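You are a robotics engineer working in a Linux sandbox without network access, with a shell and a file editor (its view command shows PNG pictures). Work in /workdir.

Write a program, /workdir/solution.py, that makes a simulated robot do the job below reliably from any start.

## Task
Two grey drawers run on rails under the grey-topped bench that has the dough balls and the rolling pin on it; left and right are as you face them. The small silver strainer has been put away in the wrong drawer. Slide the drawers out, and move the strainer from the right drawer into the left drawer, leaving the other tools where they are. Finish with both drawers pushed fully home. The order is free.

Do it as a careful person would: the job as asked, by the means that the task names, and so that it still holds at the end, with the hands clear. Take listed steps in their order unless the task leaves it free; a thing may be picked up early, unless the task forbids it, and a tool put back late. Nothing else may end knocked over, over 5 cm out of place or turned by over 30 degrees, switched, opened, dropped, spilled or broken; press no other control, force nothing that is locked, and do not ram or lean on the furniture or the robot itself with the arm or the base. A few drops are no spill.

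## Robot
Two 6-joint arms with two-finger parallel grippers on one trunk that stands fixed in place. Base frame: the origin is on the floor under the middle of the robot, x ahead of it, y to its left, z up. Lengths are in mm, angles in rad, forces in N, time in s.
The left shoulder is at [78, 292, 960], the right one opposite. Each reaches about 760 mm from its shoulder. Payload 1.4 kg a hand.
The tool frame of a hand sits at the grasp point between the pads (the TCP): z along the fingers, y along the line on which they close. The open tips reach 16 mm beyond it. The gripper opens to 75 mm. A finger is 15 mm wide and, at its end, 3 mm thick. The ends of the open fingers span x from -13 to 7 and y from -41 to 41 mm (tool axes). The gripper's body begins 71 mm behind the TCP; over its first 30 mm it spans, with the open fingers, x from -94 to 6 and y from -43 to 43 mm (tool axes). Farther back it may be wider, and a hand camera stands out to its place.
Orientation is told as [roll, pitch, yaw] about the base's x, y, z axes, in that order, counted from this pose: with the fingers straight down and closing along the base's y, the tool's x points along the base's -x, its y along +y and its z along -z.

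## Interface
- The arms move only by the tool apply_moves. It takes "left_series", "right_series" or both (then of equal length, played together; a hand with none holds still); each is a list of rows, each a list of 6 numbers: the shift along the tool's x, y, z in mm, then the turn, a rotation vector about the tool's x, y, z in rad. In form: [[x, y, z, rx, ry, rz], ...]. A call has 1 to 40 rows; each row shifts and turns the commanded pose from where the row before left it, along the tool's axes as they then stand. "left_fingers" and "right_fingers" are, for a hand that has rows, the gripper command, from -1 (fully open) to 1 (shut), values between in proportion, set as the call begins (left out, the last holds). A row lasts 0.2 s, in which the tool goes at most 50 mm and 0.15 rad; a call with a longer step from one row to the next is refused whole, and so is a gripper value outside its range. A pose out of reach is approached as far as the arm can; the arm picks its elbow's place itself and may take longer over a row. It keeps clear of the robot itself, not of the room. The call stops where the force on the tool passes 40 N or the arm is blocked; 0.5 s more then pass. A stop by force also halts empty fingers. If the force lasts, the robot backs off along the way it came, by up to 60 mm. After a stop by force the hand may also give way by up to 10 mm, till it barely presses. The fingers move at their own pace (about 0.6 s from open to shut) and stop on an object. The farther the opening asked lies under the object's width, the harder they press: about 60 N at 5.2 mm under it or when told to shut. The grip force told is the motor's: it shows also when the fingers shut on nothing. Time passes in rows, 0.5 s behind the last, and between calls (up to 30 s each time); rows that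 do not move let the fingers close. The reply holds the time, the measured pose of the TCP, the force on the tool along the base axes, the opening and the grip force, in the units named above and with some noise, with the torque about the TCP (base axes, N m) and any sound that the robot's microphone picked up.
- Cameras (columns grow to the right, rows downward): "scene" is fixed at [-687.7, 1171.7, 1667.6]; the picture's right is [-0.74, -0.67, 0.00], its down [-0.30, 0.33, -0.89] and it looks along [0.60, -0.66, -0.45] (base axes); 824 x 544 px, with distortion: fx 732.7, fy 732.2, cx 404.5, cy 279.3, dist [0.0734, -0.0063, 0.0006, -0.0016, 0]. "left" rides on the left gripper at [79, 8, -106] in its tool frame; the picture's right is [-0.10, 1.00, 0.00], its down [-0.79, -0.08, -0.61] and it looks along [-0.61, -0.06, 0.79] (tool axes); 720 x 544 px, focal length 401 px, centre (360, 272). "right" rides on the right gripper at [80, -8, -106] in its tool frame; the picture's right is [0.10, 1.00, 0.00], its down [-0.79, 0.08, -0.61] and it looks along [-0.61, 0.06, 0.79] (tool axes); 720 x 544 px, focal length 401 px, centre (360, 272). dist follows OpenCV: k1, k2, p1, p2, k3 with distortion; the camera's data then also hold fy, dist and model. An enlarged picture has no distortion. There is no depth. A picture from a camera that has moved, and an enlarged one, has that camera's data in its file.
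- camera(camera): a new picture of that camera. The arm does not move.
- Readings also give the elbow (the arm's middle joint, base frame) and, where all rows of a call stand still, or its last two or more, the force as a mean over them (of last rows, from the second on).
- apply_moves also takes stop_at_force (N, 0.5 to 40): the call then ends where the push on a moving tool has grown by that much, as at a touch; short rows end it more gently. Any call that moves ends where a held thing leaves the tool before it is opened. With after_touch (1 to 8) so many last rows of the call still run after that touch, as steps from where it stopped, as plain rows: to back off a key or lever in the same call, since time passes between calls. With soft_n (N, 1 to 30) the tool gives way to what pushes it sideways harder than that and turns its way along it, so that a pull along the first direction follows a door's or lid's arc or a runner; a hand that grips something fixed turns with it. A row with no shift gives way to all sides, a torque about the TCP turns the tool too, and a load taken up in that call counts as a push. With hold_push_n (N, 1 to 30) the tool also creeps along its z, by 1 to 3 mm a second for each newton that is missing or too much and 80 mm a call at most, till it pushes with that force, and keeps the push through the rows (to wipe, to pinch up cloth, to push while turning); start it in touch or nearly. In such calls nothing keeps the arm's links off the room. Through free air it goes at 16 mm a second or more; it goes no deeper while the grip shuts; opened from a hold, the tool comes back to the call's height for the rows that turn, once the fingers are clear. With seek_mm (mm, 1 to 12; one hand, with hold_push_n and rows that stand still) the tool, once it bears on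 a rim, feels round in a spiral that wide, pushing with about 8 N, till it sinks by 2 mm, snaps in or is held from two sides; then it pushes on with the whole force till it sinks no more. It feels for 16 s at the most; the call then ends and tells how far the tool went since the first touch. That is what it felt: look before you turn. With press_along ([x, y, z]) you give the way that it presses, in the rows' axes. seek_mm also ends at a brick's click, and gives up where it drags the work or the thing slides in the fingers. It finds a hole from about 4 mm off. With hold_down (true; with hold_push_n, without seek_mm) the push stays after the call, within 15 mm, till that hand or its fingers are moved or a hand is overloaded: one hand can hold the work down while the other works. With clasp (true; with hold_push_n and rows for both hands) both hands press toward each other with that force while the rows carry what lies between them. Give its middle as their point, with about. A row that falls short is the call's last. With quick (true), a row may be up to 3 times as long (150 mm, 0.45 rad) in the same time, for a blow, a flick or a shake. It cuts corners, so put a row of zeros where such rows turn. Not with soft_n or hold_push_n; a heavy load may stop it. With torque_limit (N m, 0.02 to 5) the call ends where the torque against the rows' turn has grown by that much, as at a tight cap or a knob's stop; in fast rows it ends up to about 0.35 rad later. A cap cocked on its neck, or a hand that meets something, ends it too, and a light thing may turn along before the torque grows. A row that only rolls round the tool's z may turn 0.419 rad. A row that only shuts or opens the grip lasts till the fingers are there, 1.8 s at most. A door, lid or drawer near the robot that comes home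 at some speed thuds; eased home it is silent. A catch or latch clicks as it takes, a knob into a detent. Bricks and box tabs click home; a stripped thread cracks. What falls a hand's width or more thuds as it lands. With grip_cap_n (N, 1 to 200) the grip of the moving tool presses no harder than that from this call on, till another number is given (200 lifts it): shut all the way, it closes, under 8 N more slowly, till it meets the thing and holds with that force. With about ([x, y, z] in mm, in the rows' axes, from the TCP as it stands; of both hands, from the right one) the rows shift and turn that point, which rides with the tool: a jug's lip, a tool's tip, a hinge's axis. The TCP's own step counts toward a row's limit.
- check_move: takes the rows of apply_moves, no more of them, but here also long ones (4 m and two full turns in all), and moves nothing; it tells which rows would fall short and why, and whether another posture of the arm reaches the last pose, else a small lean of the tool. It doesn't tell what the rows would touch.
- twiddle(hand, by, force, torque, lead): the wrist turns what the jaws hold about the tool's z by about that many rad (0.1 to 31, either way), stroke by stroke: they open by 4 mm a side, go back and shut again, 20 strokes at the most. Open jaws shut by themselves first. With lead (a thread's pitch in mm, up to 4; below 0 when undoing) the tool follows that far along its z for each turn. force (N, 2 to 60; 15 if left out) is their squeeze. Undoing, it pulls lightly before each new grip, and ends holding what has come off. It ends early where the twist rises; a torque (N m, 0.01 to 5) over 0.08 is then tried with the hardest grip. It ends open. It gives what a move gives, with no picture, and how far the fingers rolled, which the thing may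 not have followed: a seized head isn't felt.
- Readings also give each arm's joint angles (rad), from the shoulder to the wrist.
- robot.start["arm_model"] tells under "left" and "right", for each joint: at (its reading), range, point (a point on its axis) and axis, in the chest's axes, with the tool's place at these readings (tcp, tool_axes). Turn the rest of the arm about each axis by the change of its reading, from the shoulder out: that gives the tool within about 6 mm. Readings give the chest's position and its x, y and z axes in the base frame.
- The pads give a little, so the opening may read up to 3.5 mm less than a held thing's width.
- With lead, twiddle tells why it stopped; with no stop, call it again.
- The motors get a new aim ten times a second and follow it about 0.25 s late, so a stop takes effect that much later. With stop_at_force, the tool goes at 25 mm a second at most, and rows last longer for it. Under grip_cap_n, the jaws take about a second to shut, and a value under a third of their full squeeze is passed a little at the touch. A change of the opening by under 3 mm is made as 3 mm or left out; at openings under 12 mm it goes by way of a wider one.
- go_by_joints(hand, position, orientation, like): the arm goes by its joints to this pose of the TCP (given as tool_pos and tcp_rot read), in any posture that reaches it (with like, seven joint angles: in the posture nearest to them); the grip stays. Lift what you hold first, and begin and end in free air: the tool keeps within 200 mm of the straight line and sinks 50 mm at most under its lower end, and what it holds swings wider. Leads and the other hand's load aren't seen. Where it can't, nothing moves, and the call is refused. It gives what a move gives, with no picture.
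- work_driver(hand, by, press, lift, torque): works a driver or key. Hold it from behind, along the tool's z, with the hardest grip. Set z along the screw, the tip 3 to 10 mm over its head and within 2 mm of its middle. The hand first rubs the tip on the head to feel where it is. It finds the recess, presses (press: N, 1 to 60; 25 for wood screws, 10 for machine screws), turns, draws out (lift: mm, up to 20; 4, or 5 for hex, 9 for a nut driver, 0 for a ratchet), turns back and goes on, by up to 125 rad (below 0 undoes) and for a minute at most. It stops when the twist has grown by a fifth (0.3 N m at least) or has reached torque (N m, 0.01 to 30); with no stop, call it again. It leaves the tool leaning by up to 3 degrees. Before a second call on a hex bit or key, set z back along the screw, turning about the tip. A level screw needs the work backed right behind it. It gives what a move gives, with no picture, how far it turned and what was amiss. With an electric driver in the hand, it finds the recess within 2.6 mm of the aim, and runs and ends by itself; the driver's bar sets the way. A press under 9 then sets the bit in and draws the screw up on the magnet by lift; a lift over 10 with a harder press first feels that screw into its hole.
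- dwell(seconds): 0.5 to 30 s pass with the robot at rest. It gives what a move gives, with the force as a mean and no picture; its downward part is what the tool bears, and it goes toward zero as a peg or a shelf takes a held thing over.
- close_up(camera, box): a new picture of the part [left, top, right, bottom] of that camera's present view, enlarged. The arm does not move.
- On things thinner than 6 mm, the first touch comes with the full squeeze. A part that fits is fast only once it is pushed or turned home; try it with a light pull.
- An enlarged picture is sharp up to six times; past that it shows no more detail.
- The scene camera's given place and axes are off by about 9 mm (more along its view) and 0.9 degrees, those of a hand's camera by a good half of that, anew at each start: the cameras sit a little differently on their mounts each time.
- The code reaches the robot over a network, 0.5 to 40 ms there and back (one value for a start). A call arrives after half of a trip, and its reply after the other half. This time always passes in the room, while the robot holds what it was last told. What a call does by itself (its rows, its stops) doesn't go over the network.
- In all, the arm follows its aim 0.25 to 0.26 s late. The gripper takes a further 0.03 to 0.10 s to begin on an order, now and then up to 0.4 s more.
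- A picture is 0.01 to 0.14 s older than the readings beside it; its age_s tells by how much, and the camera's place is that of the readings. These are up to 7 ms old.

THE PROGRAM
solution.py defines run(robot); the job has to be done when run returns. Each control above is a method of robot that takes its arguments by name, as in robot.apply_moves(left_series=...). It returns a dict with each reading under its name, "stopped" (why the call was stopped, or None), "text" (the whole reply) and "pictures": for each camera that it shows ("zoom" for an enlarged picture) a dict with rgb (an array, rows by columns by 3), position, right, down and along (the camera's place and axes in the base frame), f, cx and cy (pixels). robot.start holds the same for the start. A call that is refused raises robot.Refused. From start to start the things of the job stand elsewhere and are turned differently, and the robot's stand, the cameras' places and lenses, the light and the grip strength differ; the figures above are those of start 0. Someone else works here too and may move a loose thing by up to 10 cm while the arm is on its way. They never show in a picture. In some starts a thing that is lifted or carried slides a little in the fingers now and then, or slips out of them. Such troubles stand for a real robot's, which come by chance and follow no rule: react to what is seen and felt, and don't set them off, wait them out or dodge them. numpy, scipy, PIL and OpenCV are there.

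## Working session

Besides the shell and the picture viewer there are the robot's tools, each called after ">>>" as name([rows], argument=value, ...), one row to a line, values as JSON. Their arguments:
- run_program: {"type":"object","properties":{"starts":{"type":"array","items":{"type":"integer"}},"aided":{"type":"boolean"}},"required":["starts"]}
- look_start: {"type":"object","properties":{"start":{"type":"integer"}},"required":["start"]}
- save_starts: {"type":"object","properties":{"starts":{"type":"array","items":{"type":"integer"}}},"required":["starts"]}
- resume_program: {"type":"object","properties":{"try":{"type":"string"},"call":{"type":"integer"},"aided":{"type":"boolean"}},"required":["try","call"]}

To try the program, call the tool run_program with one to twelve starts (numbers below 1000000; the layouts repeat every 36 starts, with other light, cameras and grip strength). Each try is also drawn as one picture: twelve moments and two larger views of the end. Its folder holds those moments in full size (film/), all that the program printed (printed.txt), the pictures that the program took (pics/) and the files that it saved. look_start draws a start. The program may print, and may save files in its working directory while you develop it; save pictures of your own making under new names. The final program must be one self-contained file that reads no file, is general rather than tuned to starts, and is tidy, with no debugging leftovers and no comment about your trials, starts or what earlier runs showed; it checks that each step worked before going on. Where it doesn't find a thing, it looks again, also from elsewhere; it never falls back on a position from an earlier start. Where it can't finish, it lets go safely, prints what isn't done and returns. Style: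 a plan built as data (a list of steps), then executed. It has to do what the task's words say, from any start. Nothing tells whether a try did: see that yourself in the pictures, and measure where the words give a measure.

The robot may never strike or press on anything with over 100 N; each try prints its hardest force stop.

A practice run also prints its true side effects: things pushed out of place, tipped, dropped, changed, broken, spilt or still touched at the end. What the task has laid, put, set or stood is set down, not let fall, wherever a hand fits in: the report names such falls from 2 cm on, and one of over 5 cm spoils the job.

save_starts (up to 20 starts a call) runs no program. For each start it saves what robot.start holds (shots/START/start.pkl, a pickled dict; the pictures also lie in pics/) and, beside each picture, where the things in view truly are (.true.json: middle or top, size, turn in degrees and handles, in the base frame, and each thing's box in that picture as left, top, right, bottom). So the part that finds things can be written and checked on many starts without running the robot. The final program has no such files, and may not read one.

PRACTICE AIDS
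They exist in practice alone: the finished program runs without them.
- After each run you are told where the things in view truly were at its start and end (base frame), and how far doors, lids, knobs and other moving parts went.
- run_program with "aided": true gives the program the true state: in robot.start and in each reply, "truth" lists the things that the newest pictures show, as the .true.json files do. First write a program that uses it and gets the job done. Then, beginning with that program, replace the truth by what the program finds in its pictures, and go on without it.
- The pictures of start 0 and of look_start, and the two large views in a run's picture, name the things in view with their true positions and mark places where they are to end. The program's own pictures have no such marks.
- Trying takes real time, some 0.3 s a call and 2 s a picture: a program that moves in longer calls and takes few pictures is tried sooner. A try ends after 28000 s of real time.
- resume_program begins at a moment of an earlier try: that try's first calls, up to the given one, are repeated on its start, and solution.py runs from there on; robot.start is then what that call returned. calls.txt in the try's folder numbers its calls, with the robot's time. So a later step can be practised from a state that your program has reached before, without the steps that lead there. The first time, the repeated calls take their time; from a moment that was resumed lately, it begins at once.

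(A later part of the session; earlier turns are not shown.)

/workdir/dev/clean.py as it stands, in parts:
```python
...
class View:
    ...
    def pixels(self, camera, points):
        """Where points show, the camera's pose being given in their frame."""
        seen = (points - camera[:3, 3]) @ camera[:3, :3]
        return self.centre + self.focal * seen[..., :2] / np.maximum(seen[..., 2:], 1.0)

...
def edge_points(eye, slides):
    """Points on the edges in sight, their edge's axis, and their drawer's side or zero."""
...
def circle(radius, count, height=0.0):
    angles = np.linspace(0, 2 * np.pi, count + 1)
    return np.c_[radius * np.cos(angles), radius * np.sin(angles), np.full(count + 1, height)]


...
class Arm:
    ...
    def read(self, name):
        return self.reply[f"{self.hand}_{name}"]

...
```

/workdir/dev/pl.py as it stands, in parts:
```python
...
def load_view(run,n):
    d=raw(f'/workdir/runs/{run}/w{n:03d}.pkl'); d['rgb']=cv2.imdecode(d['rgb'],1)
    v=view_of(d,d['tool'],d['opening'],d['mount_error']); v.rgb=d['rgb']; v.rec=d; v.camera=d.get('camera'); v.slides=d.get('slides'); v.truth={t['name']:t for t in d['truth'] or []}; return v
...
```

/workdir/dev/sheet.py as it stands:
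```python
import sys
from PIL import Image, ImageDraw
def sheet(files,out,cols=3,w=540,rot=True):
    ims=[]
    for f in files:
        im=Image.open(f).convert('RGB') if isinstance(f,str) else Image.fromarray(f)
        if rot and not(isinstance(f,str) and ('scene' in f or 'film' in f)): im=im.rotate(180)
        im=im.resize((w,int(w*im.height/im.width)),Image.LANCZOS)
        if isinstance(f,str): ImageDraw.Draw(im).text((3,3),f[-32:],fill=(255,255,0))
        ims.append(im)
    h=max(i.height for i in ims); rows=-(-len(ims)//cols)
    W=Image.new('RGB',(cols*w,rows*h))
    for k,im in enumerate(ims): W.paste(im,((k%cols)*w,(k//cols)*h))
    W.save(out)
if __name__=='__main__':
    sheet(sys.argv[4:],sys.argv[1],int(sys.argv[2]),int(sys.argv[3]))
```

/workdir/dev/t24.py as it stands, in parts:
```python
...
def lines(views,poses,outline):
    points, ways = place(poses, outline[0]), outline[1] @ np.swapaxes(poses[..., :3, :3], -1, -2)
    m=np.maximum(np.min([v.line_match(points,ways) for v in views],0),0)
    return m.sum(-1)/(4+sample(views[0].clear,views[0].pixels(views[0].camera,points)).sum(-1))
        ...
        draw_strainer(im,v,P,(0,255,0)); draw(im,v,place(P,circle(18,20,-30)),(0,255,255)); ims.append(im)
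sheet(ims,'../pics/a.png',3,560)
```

View /workdir/pics/a.png

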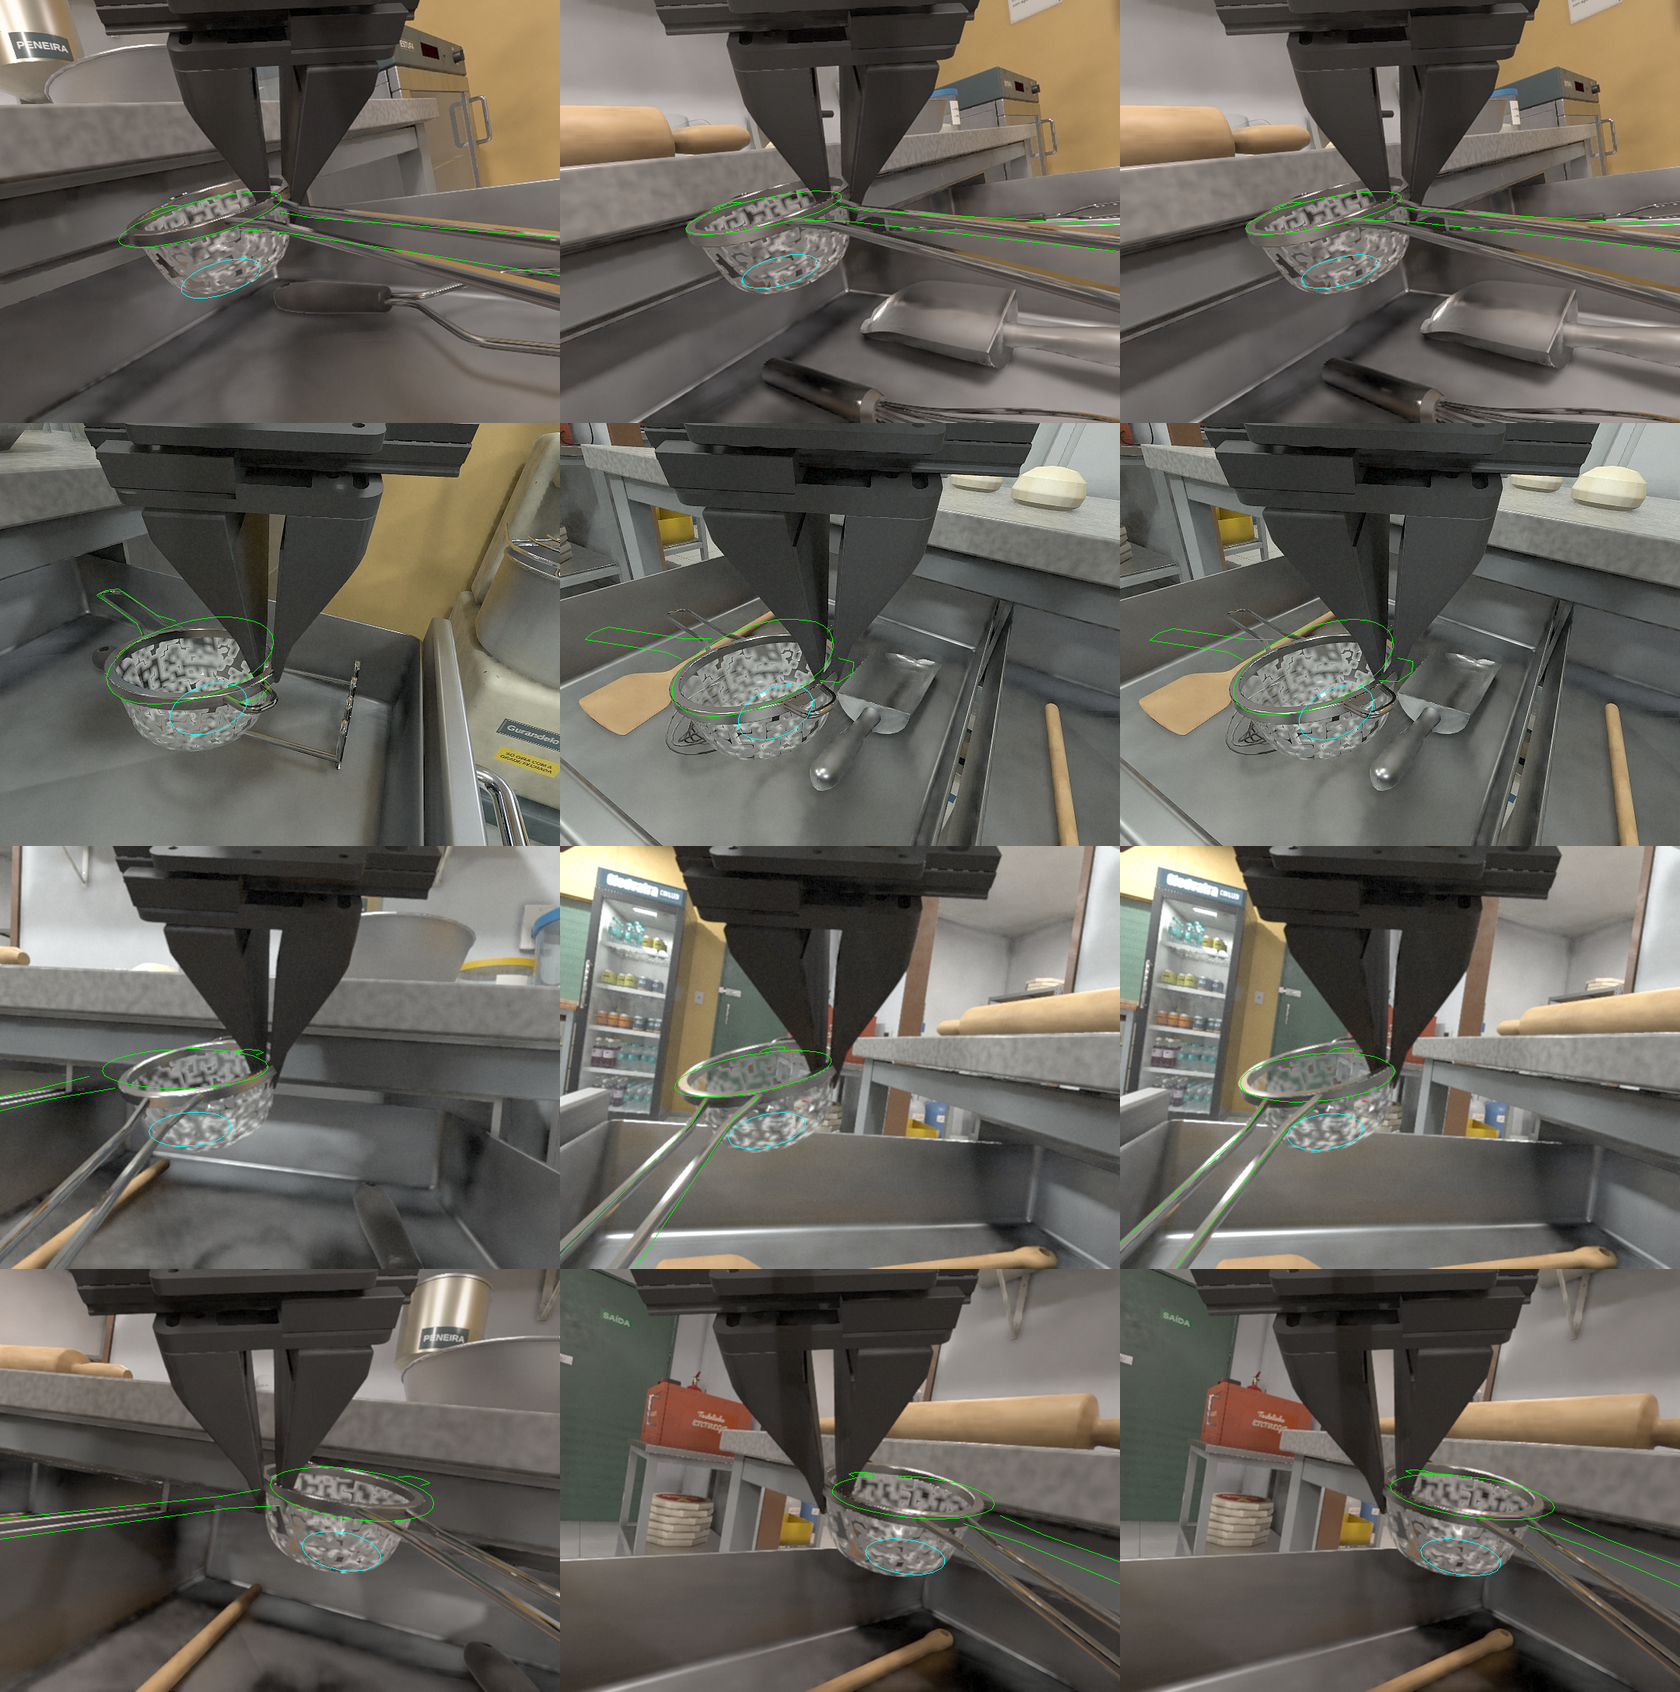

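```bash
cd /workdir/dev && cat > t26.py <<'EOF'
exec(open('pl.py').read())
ims=[]
for a in sys.argv[1:]:
  run,ns=a.split(':')
  for n in map(int,ns.split(',')):
    v=load_view(run,n); im=(255*(v.rgb/255)**.7).astype(np.uint8)
    cv2.polylines(im,v.lines.round().astype(np.int32),False,(0,120,255),1)
    for cam,col in((v.rec['guess']@v.mount,(255,0,0)),(v.camera,(0,255,0))):
        for p in v.pixels(cam,edge_points(cam[:3,3],v.slides)[0]): cv2.circle(im,tuple(p.clip(-9,2000).round().astype(int)),2,col,-1)
    ims.append(im)
sheet(ims,'../pics/a.png',3 if len(ims)>4 else 2,640 if len(ims)>4 else 800)
EOF
python3 t26.py 009_start36:23,28,13,36 009_start54:19 009_start38:26
```

```text
(no output)
```

View /workdir/pics/a.png

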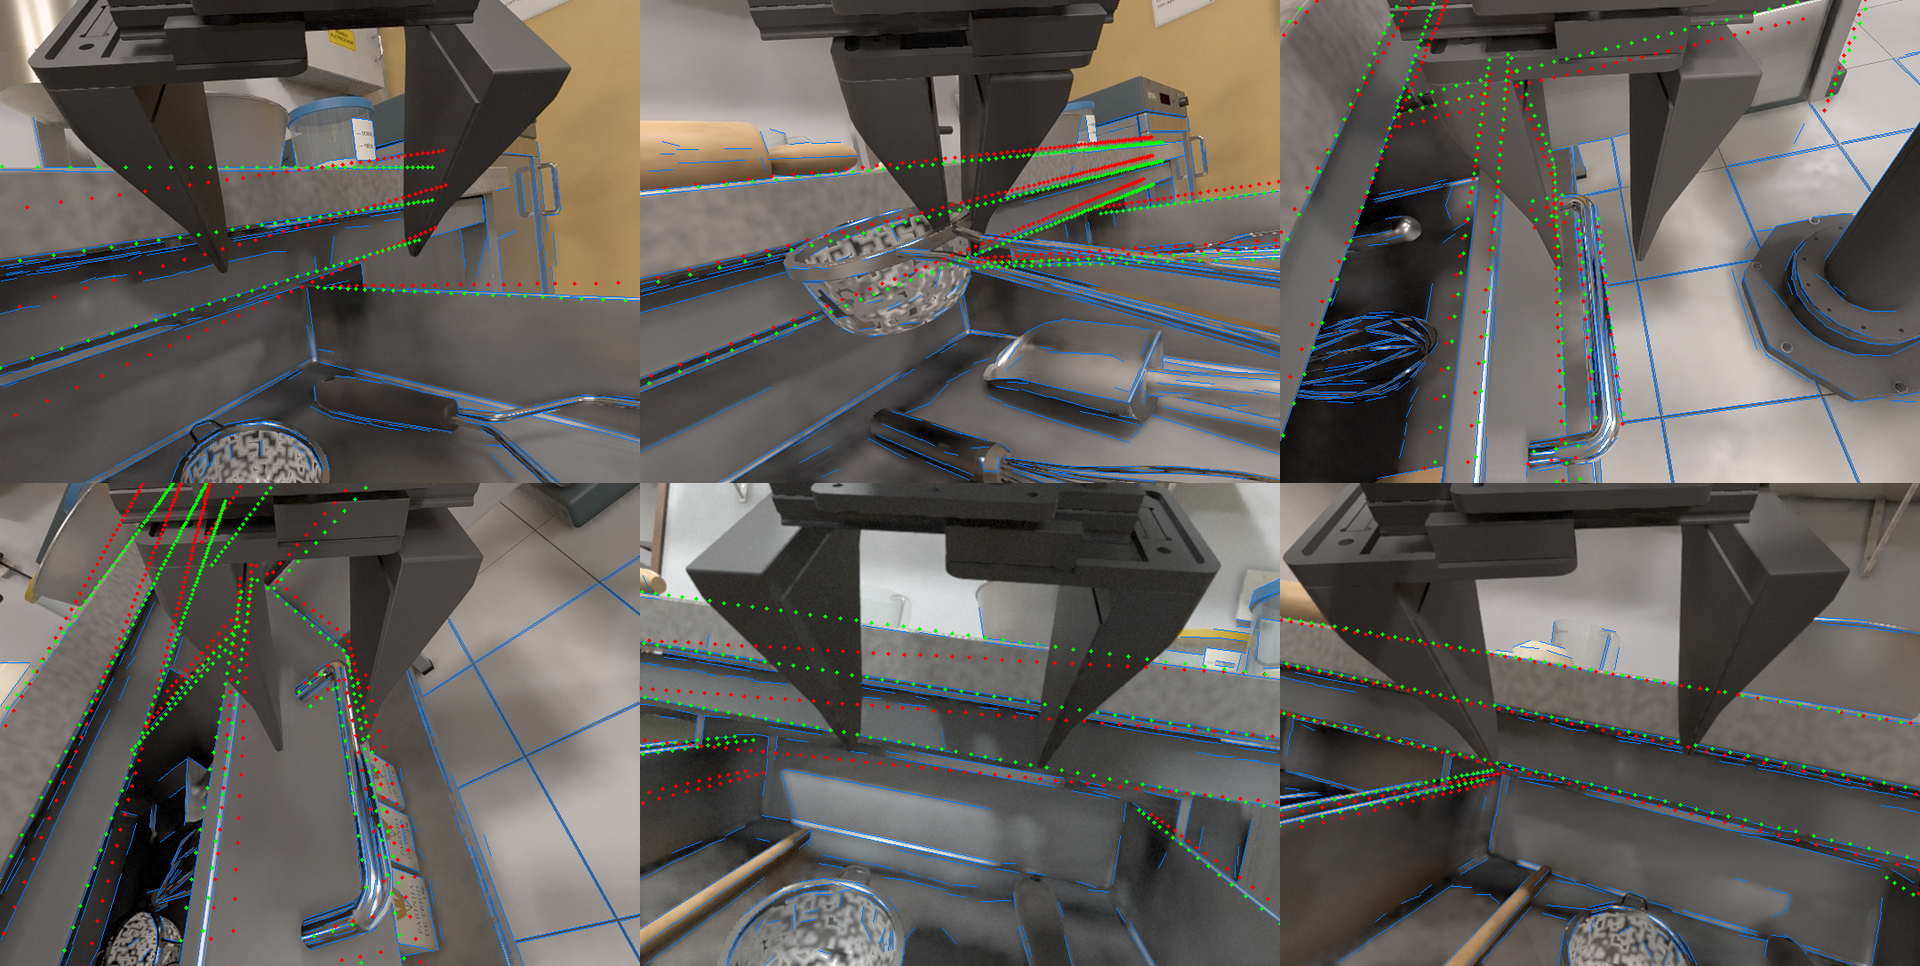

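```bash
cd /workdir/dev && ls && wc -l a_base.py b_view.py c_bench.py d_strainer.py e_arm.py f_plan.py g_job.py z_debug.py && cat build.sh && cat a_base.py b_view.py
```

```text
a_base.py
b_view.py
ba.pkl
build.sh
c_bench.py
c_bench0.py
c_plan0.py
clean.py
clut.pkl
d_arm0.py
d_strainer.py
data.py
e1.py
e2.py
e3.py
e4.py
e_arm.py
explore_lib.py
f_plan.py
g_job.py
keep_solution.py
kin.py
mounts.pkl
o1.txt
o2.txt
obs.pkl
pl.py
sheet.py
show.py
t1.py
t10.py
t11.py
t12.py
t13.py
t14.py
t15.py
t16.py
t17.py
t18.py
t19.py
t2.py
t20.py
t21.py
t22.py
t23.py
t24.py
t25.py
t26.py
t3.py
t4.py
t5.py
t6.py
t7.py
t8.py
t9.py
vis0.py
wv.py
z_debug.py
   94 a_base.py
  149 b_view.py
  183 c_bench.py
  147 d_strainer.py
  126 e_arm.py
  291 f_plan.py
  204 g_job.py
   56 z_debug.py
 1250 total
cd /workdir/dev
cat $(ls 0_head.py 2>/dev/null) a_base.py b_view.py c_bench.py d_strainer.py e_arm.py f_plan.py g_job.py > clean.py
if [ "$1" = final ]; then cp clean.py ../solution.py; else cat clean.py z_debug.py > ../solution.py; fi
python3 -m pyflakes clean.py 2>/dev/null; python3 -c "exec(open('/workdir/solution.py').read())"
import itertools
import re
from contextlib import suppress
from dataclasses import dataclass, replace
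from functools import cached_property

import cv2
import numpy as np
from scipy.ndimage import distance_transform_edt, label, map_coordinates
from scipy.spatial.transform import Rotation

# ---------------------------------------------------------------------------------------------
# Geometry. Poses are 4 x 4 matrices; lengths are in mm.
# ---------------------------------------------------------------------------------------------

EX, EY, EZ = np.eye(3)
FINGERS_DOWN = np.diag([-1.0, 1.0, -1.0])
STRIDE, CREEP = 30.0, 8.0  # mm a row, in the open and close to things


def turn(vector):
    return Rotation.from_rotvec(vector).as_matrix()


def turn_vector(rotation):
    return Rotation.from_matrix(rotation).as_rotvec()


def about(axis, degrees):
    return turn(axis * np.radians(degrees))


def pose(rotation=np.eye(3), position=(0, 0, 0)):
    result = np.eye(4)
    result[:3, :3], result[:3, 3] = rotation, position
    return result


def poses_of(rotations, positions):
    """Many poses, from rotations and positions whose shapes broadcast."""
    shape = np.broadcast_shapes(rotations.shape[:-2], positions.shape[:-1])
    result = np.tile(np.eye(4), (*shape, 1, 1))
    result[..., :3, :3], result[..., :3, 3] = rotations, positions
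    return result


def shifted(poses, shift):
    result = np.array(poses, float)
    result[..., :3, 3] += shift
    return result


def backed(poses, distance):
    """The tool poses drawn back along the fingers."""
    return shifted(poses, -distance * poses[..., :3, 2])


def place(poses, points):
    """Points given in the frame of one or many poses, in the frame of the poses' parent."""
    return points @ np.swapaxes(poses[..., :3, :3], -1, -2) + poses[..., None, :3, 3]


def unit(vectors):
    return vectors / np.maximum(np.linalg.norm(vectors, axis=-1, keepdims=True), 1e-9)


def grid(*axes):
    return np.stack(np.meshgrid(*axes, indexing="ij"), -1).reshape(-1, len(axes)).astype(float)


def span(reach, step):
    return step * np.arange(-round(reach / step), round(reach / step) + 1)


def between(start, end, step):
    """Evenly spaced poses after start, up to and including end."""
    shift = end[:3, 3] - start[:3, 3]
    twist = turn_vector(start[:3, :3].T @ end[:3, :3])
    count = int(np.ceil(max(np.linalg.norm(shift) / step, np.linalg.norm(twist) / 0.1, 1)))
    return [pose(start[:3, :3] @ turn(twist * share), start[:3, 3] + shift * share)
            for share in np.arange(1, count + 1) / count]


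def through(corners, step):
    """Evenly spaced poses from the first corner through all the others."""
    return [corners[0]] + [one for start, end in zip(corners, corners[1:])
                           if not np.allclose(start, end) for one in between(start, end, step)]


def fit_step(rates, misses, weights, doubt, gone=0.0):
    """The least-squares step that undoes the misses, each unknown being held to its guess."""
    weighted = rates * weights[:, None]
    return -np.linalg.solve(weighted.T @ weighted + np.diag(doubt ** -2.0),
                            weighted.T @ (misses * weights) + gone / doubt ** 2)

# ---------------------------------------------------------------------------------------------
# Pictures of the hand cameras
# ---------------------------------------------------------------------------------------------

# The two edges of a finger that stand out in its camera's picture, in the tool frame, with y
# counted from the finger's pad.
FINGER_OUTER = np.array([(7, 1.5, 15), (7, 3.8, 4), (7, 5.5, -8), (7, 9.8, -20), (7, 15, -32),
                         (7, 20, -44)])
FINGER_INNER = np.array([(-4, 0, 15), (-13, 0, 6), (-20, 0, -3), (-24.5, 0, -12), (-30, 0, -21),
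                         (-36, 0, -30)])


def sample(image, pixels):
    """The image's values at these pixels, interpolated; zero outside it."""
    return map_coordinates(image, [pixels[..., 1], pixels[..., 0]], order=1, prefilter=False)


def blurred(image, width):
    return cv2.GaussianBlur(image, (0, 0), width)


def samples_along(line, count):
    """Points on every piece of a polyline, and the direction of the line at each."""
    share = (np.arange(count)[:, None, None] + 0.5) / count
    steps = np.diff(line, axis=0)
    return (line[:-1] + share * steps).reshape(-1, 3), np.tile(unit(steps), (count, 1))


@dataclass(eq=False)
class View:
    """A picture, with the tool's pose and opening as read, the camera's pose on the tool, and
    the camera's pose in the frame in which things are sought."""
    grey: np.ndarray
    focal: float
    centre: np.ndarray
    tool: np.ndarray
    opening: float
    mount: np.ndarray
    camera: np.ndarray

    def shrunk(self, factor):
        grey = cv2.resize(self.grey, None, fx=1 / factor, fy=1 / factor, interpolation=cv2.INTER_AREA)
        return replace(self, grey=grey, focal=self.focal / factor,
                       centre=(self.centre + 0.5) / factor - 0.5)

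    def pixels(self, camera, points):
        """Where points show, the camera's pose being given in their frame."""
        seen = (points - camera[:3, 3]) @ camera[:3, :3]
        return self.centre + self.focal * seen[..., :2] / np.maximum(seen[..., 2:], 1.0)

    def rays(self, pixels):
        flat = (pixels - self.centre) / self.focal
        return unit(np.concatenate([flat, np.ones_like(flat[..., :1])], -1))

    @cached_property
    def slope(self):
        light = np.log(blurred(self.grey, 1.0) + 8)
        return [cv2.Sobel(light, -1, 1 - k, k) / 8 for k in (0, 1)]

    def finger_edge(self, edge, side):
        return (edge + self.opening / 2 * EY) * (1, side, 1)

    @cached_property
    def clear(self):
        """One where the gripper does not hide the room, else zero."""
        mask = np.ones(self.grey.shape, np.uint8)
        finger = np.r_[FINGER_OUTER, FINGER_INNER, [(7, 27, -58), (-60, 0, -58)]]
        parts = [self.finger_edge(finger, side) for side in (1, -1)]
        for part in parts + [grid((-40, 10), (-66, 66), (-56, -80))]:
            outline = cv2.convexHull(self.pixels(self.mount, part).astype(np.int32))
            cv2.fillConvexPoly(mask, outline, 0)
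        margin = np.ones([2 * round(self.focal / 80) + 1] * 2)
        return cv2.erode(mask, margin, borderValue=0).astype(np.float32)

    def finger_match(self, errors):
        """How well the fingers' outline shows if the camera sits off its place by each error."""
        edges = [(FINGER_OUTER, 1)] + [(FINGER_INNER, -1)] * (self.opening > 24)
        total = 0
        for (edge, outward), side in itertools.product(edges, (1, -1)):
            points, along = samples_along(self.finger_edge(edge, side), 5)
            way = unit(self.pixels(self.mount, points + along) - self.pixels(self.mount, points))
            pixels = self.pixels(self.mount, points - errors[:, None])
            gx, gy = [sample(slope, pixels) for slope in self.slope]
            total = total + np.tanh(outward * side * (gx * way[:, 1] - gy * way[:, 0]) / 0.08).sum(-1)
        return total

    def detail(self, blur):
        """The strength of fine detail, and its direction as a vector at twice its angle."""
        gx, gy = self.slope
        xx, xy, yy = [blurred(part, blur) for part in (gx * gx, gx * gy, gy * gy)]
        return xx + yy, yy - xx, -2 * xy

    @cached_property
    def noise(self):
        return max(np.quantile(self.detail(1.0)[0][self.clear > 0], 0.3), 2e-5)

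    @cached_property
    def grain(self):
        strength, *direction = self.detail(1.0)
        return [part / (strength + 5 * self.noise) * self.clear for part in direction]

    @cached_property
    def speckle(self):
        """Toward one where the picture has fine detail that runs in all directions."""
        strength, *direction = self.detail(3.0)
        mixed = strength - np.hypot(*direction)
        return mixed / (0.25 * strength + 0.75 * mixed + 5 * self.noise) * self.clear

    @cached_property
    def busy(self):
        """One on and near the sharp edges of things, zero on plain surfaces."""
        sharp = blurred(sum((slope - blurred(slope, 2.0)) ** 2 for slope in self.slope), 1.0)
        edges = sharp > max(6 * np.quantile(sharp[self.clear > 0], 0.3), 0.012 ** 2)
        return cv2.morphologyEx(edges.astype(np.float32), cv2.MORPH_CLOSE, np.ones((9, 9)))

    def line_match(self, points, ways):
        """From -1 to 1, how clearly a line runs through each point in the given direction."""
        pixels = self.pixels(self.camera, points)
        dx, dy = np.moveaxis(unit(self.pixels(self.camera, points + ways) - pixels), -1, 0)
        cosine, sine = self.grain
        return sample(cosine, pixels) * (dx * dx - dy * dy) + sample(sine, pixels) * 2 * dx * dy

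    @cached_property
    def lines(self):
        """The straight lines of the room in the picture, as pairs of end pixels."""
        even = (255 * (self.grey / 255) ** 0.6).astype(np.uint8)
        found = cv2.createLineSegmentDetector(cv2.LSD_REFINE_STD, quant=1.2).detect(even)[0]
        ends = np.zeros((0, 2, 2)) if found is None else found.reshape(-1, 2, 2).astype(float)
        inner = ends[:, :1] + np.linspace(0.1, 0.9, 5)[:, None] * np.diff(ends, axis=1)
        long = np.linalg.norm(ends[:, 1] - ends[:, 0], axis=-1) > 14
        return ends[long & (sample(self.clear, inner).mean(-1) > 0.5)]


def view_of(picture, tool, opening, mount_error):
    """The view of a picture, in which things are sought in the tool frame."""
    axes = Rotation.from_matrix(np.c_[picture["right"], picture["down"], picture["along"]])
    mount = shifted(np.linalg.inv(tool) @ pose(axes.as_matrix(), picture["position"]), mount_error)
    grey = cv2.cvtColor(picture["rgb"], cv2.COLOR_RGB2GRAY).astype(np.float32)
    return View(grey, picture["f"], np.array([picture["cx"], picture["cy"]]), tool, opening, mount, mount)


def mount_error(views):
    """How far the camera sits from the place that the views assume, told by the fingers."""
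    best = np.zeros(3)
    for reach, step in ((13.5, 1.5), (1.6, 0.4)):
        errors = best + grid(*[span(reach, step)] * 3)
        best = errors[np.argmax(sum(view.finger_match(errors) for view in views))]
    return best
```

```bash
cd /workdir/dev && cat c_bench.py
```

```text
# ---------------------------------------------------------------------------------------------
# The bench. Its frame lies on the floor midway between the two shut handles, with x into the
# bench and y to the left. A drawer's own frame lies under its handle and slides with it.
# ---------------------------------------------------------------------------------------------

SIDE = {"left": 1, "right": -1}
SHUT = {"left": 0.0, "right": 0.0}
DRAWER_Y, TRAVEL = 180.0, 320.0
BAR_Z, BAR_RADIUS = 749.0, 6.0
FLOOR_Z, RIM_Z, FRONT_TOP_Z = 696.0, 776.0, 798.0
INSIDE_FRONT, INSIDE_BACK, INSIDE_HALF = 53.0, 450.0, 170.0
SHADE_X = 45.0  # behind this the bench's top shades an open drawer

# Straight edges: start, axis, length, and how far to one side of it a round bar's outline lies.
BENCH_EDGES = [((13, -450, 880), 1, 900, 0), ((17, -450, 847), 1, 900, 0),
               ((38, -450, 807), 1, 900, 0)]
DRAWER_EDGES = [((37, -177, FRONT_TOP_Z), 1, 354, 0), ((51, -177, FRONT_TOP_Z), 1, 354, 0),
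                ((37, -177, 687.5), 1, 354, 0),
                *[((37, y, 688), 2, 110, 0) for y in (-177, 177)],
                *[((70, y, RIM_Z), 0, 360, 0) for y in (-170.5, 170.5)],
                *[((0, -60, BAR_Z), 1, 120, side * BAR_RADIUS) for side in (-1, 1)],
                *[((10, y, BAR_Z), 0, 26, side * BAR_RADIUS) for y in (-71, 71) for side in (-1, 1)]]

# Solids, as boxes between two corners.
BENCH_BOXES = [((14, -2000, 847), (900, 2000, 880)), ((38, -2000, 807), (900, 2000, 850)),
               ((70, -2000, 880), (900, 2000, 1010))]
DRAWER_BOXES = [((37, -177, 688), (INSIDE_FRONT, 177, FRONT_TOP_Z)),
                ((INSIDE_FRONT, -170, 688), (INSIDE_BACK, 170, FLOOR_Z)),
                ((INSIDE_BACK - 2, -173, 688), (INSIDE_BACK + 5, 173, RIM_Z)),
                *[((INSIDE_FRONT, y - 3, 688), (INSIDE_BACK, y + 3, RIM_Z)) for y in (-170, 170)]]


def drawer_origin(name, slides):
    return np.array([-slides[name], DRAWER_Y * SIDE[name], 0.0])


def room_boxes(slides):
    drawers = [np.array(DRAWER_BOXES) + drawer_origin(name, slides) for name in SIDE]
    return np.concatenate([BENCH_BOXES, *drawers])


def in_sight(points, eye, slides):
    """Whether no part of the bench hides each point from the eye."""
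    boxes = np.delete(room_boxes(slides), 2, axis=0)
    sight = (points - eye)[..., None, :] + 1e-9
    near, far = (boxes[:, 0] + 2.5 - eye) / sight, (boxes[:, 1] - 2.5 - eye) / sight
    enter, leave = np.minimum(near, far).max(-1), np.maximum(near, far).min(-1)
    return ~((enter < leave) & (enter < 1) & (leave > 0)).any(-1)


def edge_points(eye, slides):
    """Points on the edges in sight, their edge's axis, and their drawer's side or zero."""
    parts = [(BENCH_EDGES, np.zeros(3), 0)]
    parts += [(DRAWER_EDGES, drawer_origin(name, slides), side) for name, side in SIDE.items()]
    rows = []
    for edges, origin, owner in parts:
        for start, axis, length, aside in edges:
            way = np.eye(3)[axis]
            points = origin + start + np.arange(5, length, 10)[:, None] * way
            points += aside * unit(np.cross(way, points - eye))
            rows.append(np.c_[points, np.tile((axis, owner), (len(points), 1))])
    rows = np.concatenate(rows)
    rows = rows[in_sight(rows[:, :3], eye, slides)]
    return rows[:, :3], rows[:, 3].astype(int), rows[:, 4].astype(int)


def line_planes(view):
    """For each line of a picture, the normal of its plane through the camera, and its length."""
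    rays = view.rays(view.lines)
    lengths = np.linalg.norm(view.lines[:, 1] - view.lines[:, 0], axis=-1)
    return unit(np.cross(rays[:, 0], rays[:, 1])), lengths


def square_up(view, guess, yaw_reach):
    """The camera's rotation near a guess in which most lines run along the three axes."""
    normals, lengths = line_planes(view)
    long = np.argsort(-lengths)[:120]
    leans = turn(np.radians(grid(span(9, 1), span(9, 1), (0,))))
    yaws = turn(np.radians(span(yaw_reach, 1))[:, None] * EZ)
    tries = (yaws[:, None] @ leans @ guess).reshape(-1, 3, 3)
    off = np.abs(tries @ normals[long].T).min(1)
    rotation = tries[np.argmax(np.maximum(1 - (off / 0.03) ** 2, 0) @ lengths[long])]
    for width in (0.015, 0.01, 0.006, 0.004, 0.004):
        turned = normals @ rotation.T
        axes = np.eye(3)[np.abs(turned).argmin(1)]
        off = (turned * axes).sum(-1)
        weight = lengths * np.exp(-0.25 * (off / width) ** 2)
        rotation = turn(fit_step(np.cross(turned, axes), off, weight, np.ones(3))) @ rotation
    return rotation


def edge_scorer(view, rotation, blur):
    """A function that tells how well edge points meet the picture's lines from many places."""
    normals, _ = line_planes(view)
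    maps = []
    for axis in range(3):
        blank = np.ones(view.grey.shape, np.uint8)
        lines = view.lines[np.abs(normals @ rotation[axis]) < 0.03]
        cv2.polylines(blank, lines.round().astype(np.int32), False, 0)
        distance = np.minimum(cv2.distanceTransform(blank, cv2.DIST_L2, 3), 100)
        maps.append((np.exp(-0.5 * (distance / blur) ** 2) - 0.45) * view.clear)

    def score(points, axes, eyes):
        return sum(sample(maps[axis], view.pixels(pose(rotation), points[axes == axis] - eyes[:, None])).sum(-1)
                   for axis in range(3))
    return score


@dataclass
class Fix:
    """A camera's pose in the bench frame, the drawers' slides, and how well the edges agree."""
    camera: np.ndarray
    slides: dict
    met: dict
    share: float

    @property
    def good(self):
        return self.share > 0.5 and sum(self.met.values()) > 60


def fit_edges(view, guess, slides, slide_doubt):
    """Moves the camera from its guessed pose, and slides the drawers, till the edges fit."""
    score = edge_scorer(view, guess[:3, :3], 2.5)
    slides, eye = dict(slides), guess[:3, 3]
    for _ in range(2):
        for name, side in SIDE.items():
            points, axes, owners = edge_points(eye, slides)
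            more = span(slide_doubt[name], 2)
            own = (owners == side) & (axes != 0)
            gain = score(points[own], axes[own], eye + more[:, None] * EX) - np.abs(more) / 10
            slides[name] += more[np.argmax(gain)]
        shifts = grid(*[span(10, 2.5)] * 3)
        gain = score(*edge_points(eye, slides)[:2], guess[:3, 3] + shifts)
        eye = guess[:3, 3] + shifts[np.argmax(gain - 0.1 * (shifts ** 2).sum(-1))]

    camera = pose(guess[:3, :3], eye)
    starts, lengths = view.lines[:, 0], line_planes(view)[1]
    ways = unit(view.lines[:, 1] - starts)
    across = ways[:, ::-1] * (1, -1)
    for width in (3, 3, 2, 2, 1.5, 1.5):
        points, axes, owners = edge_points(camera[:3, 3], slides)
        pixels = view.pixels(camera, points)
        shown = sample(view.clear, pixels) > 0.5
        points, axes, owners, pixels = points[shown], axes[shown], owners[shown], pixels[shown]
        heading = unit(view.pixels(camera, points + np.eye(3)[axes]) - pixels)
        along, off = [((pixels[:, None] - starts) * way).sum(-1) for way in (ways, across)]
        beside = (along > -3) & (along < lengths + 3) & (np.abs(heading @ across.T) < 0.03 + 1.5 / lengths)
        off = np.where(beside, off, 99)
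        nearest = np.abs(off).argmin(1)
        off = off[np.arange(len(off)), nearest]
        motions = [-axis for axis in np.eye(3)]
        motions += [-np.cross(axis, points - camera[:3, 3]) / 1000 for axis in np.eye(3)]
        motions += [-EX * (owners == side)[:, None] for side in SIDE.values()]
        rates = np.transpose([((view.pixels(camera, points + motion) - pixels) * across[nearest]).sum(-1)
                              for motion in motions])
        gone = np.r_[camera[:3, 3] - guess[:3, 3], 1000 * turn_vector(camera[:3, :3] @ guess[:3, :3].T), 0, 0]
        doubt = np.r_[4, 4, 4, 2, 2, 2, [min(slide_doubt[name], 3) + 0.01 for name in SIDE]]
        step = fit_step(rates, off, np.exp(-0.25 * (off / width) ** 2) / 3, doubt, gone)
        camera = pose(turn(step[3:6] / 1000) @ camera[:3, :3], camera[:3, 3] + step[:3])
        slides = {name: slides[name] + more for name, more in zip(SIDE, step[6:])}
    close = np.abs(off) < 2
    met = {name: int((close & (owners == side) & (axes != 0)).sum()) for name, side in SIDE.items()}
    return Fix(camera, slides, {**met, "rest": int(close.sum()) - sum(met.values())},
               close.sum() / max(len(close), 1))


def find_bench(view):
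    """Searches a picture for the two shut drawers. Returns the fix and the bench's pose."""
    read = view.tool @ view.mount
    squared = square_up(view, read[:3, :3], 45)
    found = []
    for quarter in (-90, 0, 90):
        rotation = about(EZ, quarter) @ squared
        if rotation[0, 2] < 0.2:
            continue
        height = view.tool[2, 3] + (rotation @ view.mount[:3, :3].T @ view.mount[:3, 3])[2]
        eyes = grid(np.arange(-750, -140, 8), span(800, 10), (height,))
        points, axes, _ = edge_points(np.array([-350, 0, height]), SHUT)
        score = edge_scorer(view, rotation, 5)(points[::2], axes[::2], eyes)
        found.append(fit_edges(view, pose(rotation, eyes[np.argmax(score)]), SHUT, SHUT))
    return max(found, key=lambda fix: fix.share * (fix.met["left"] + fix.met["right"]))
```

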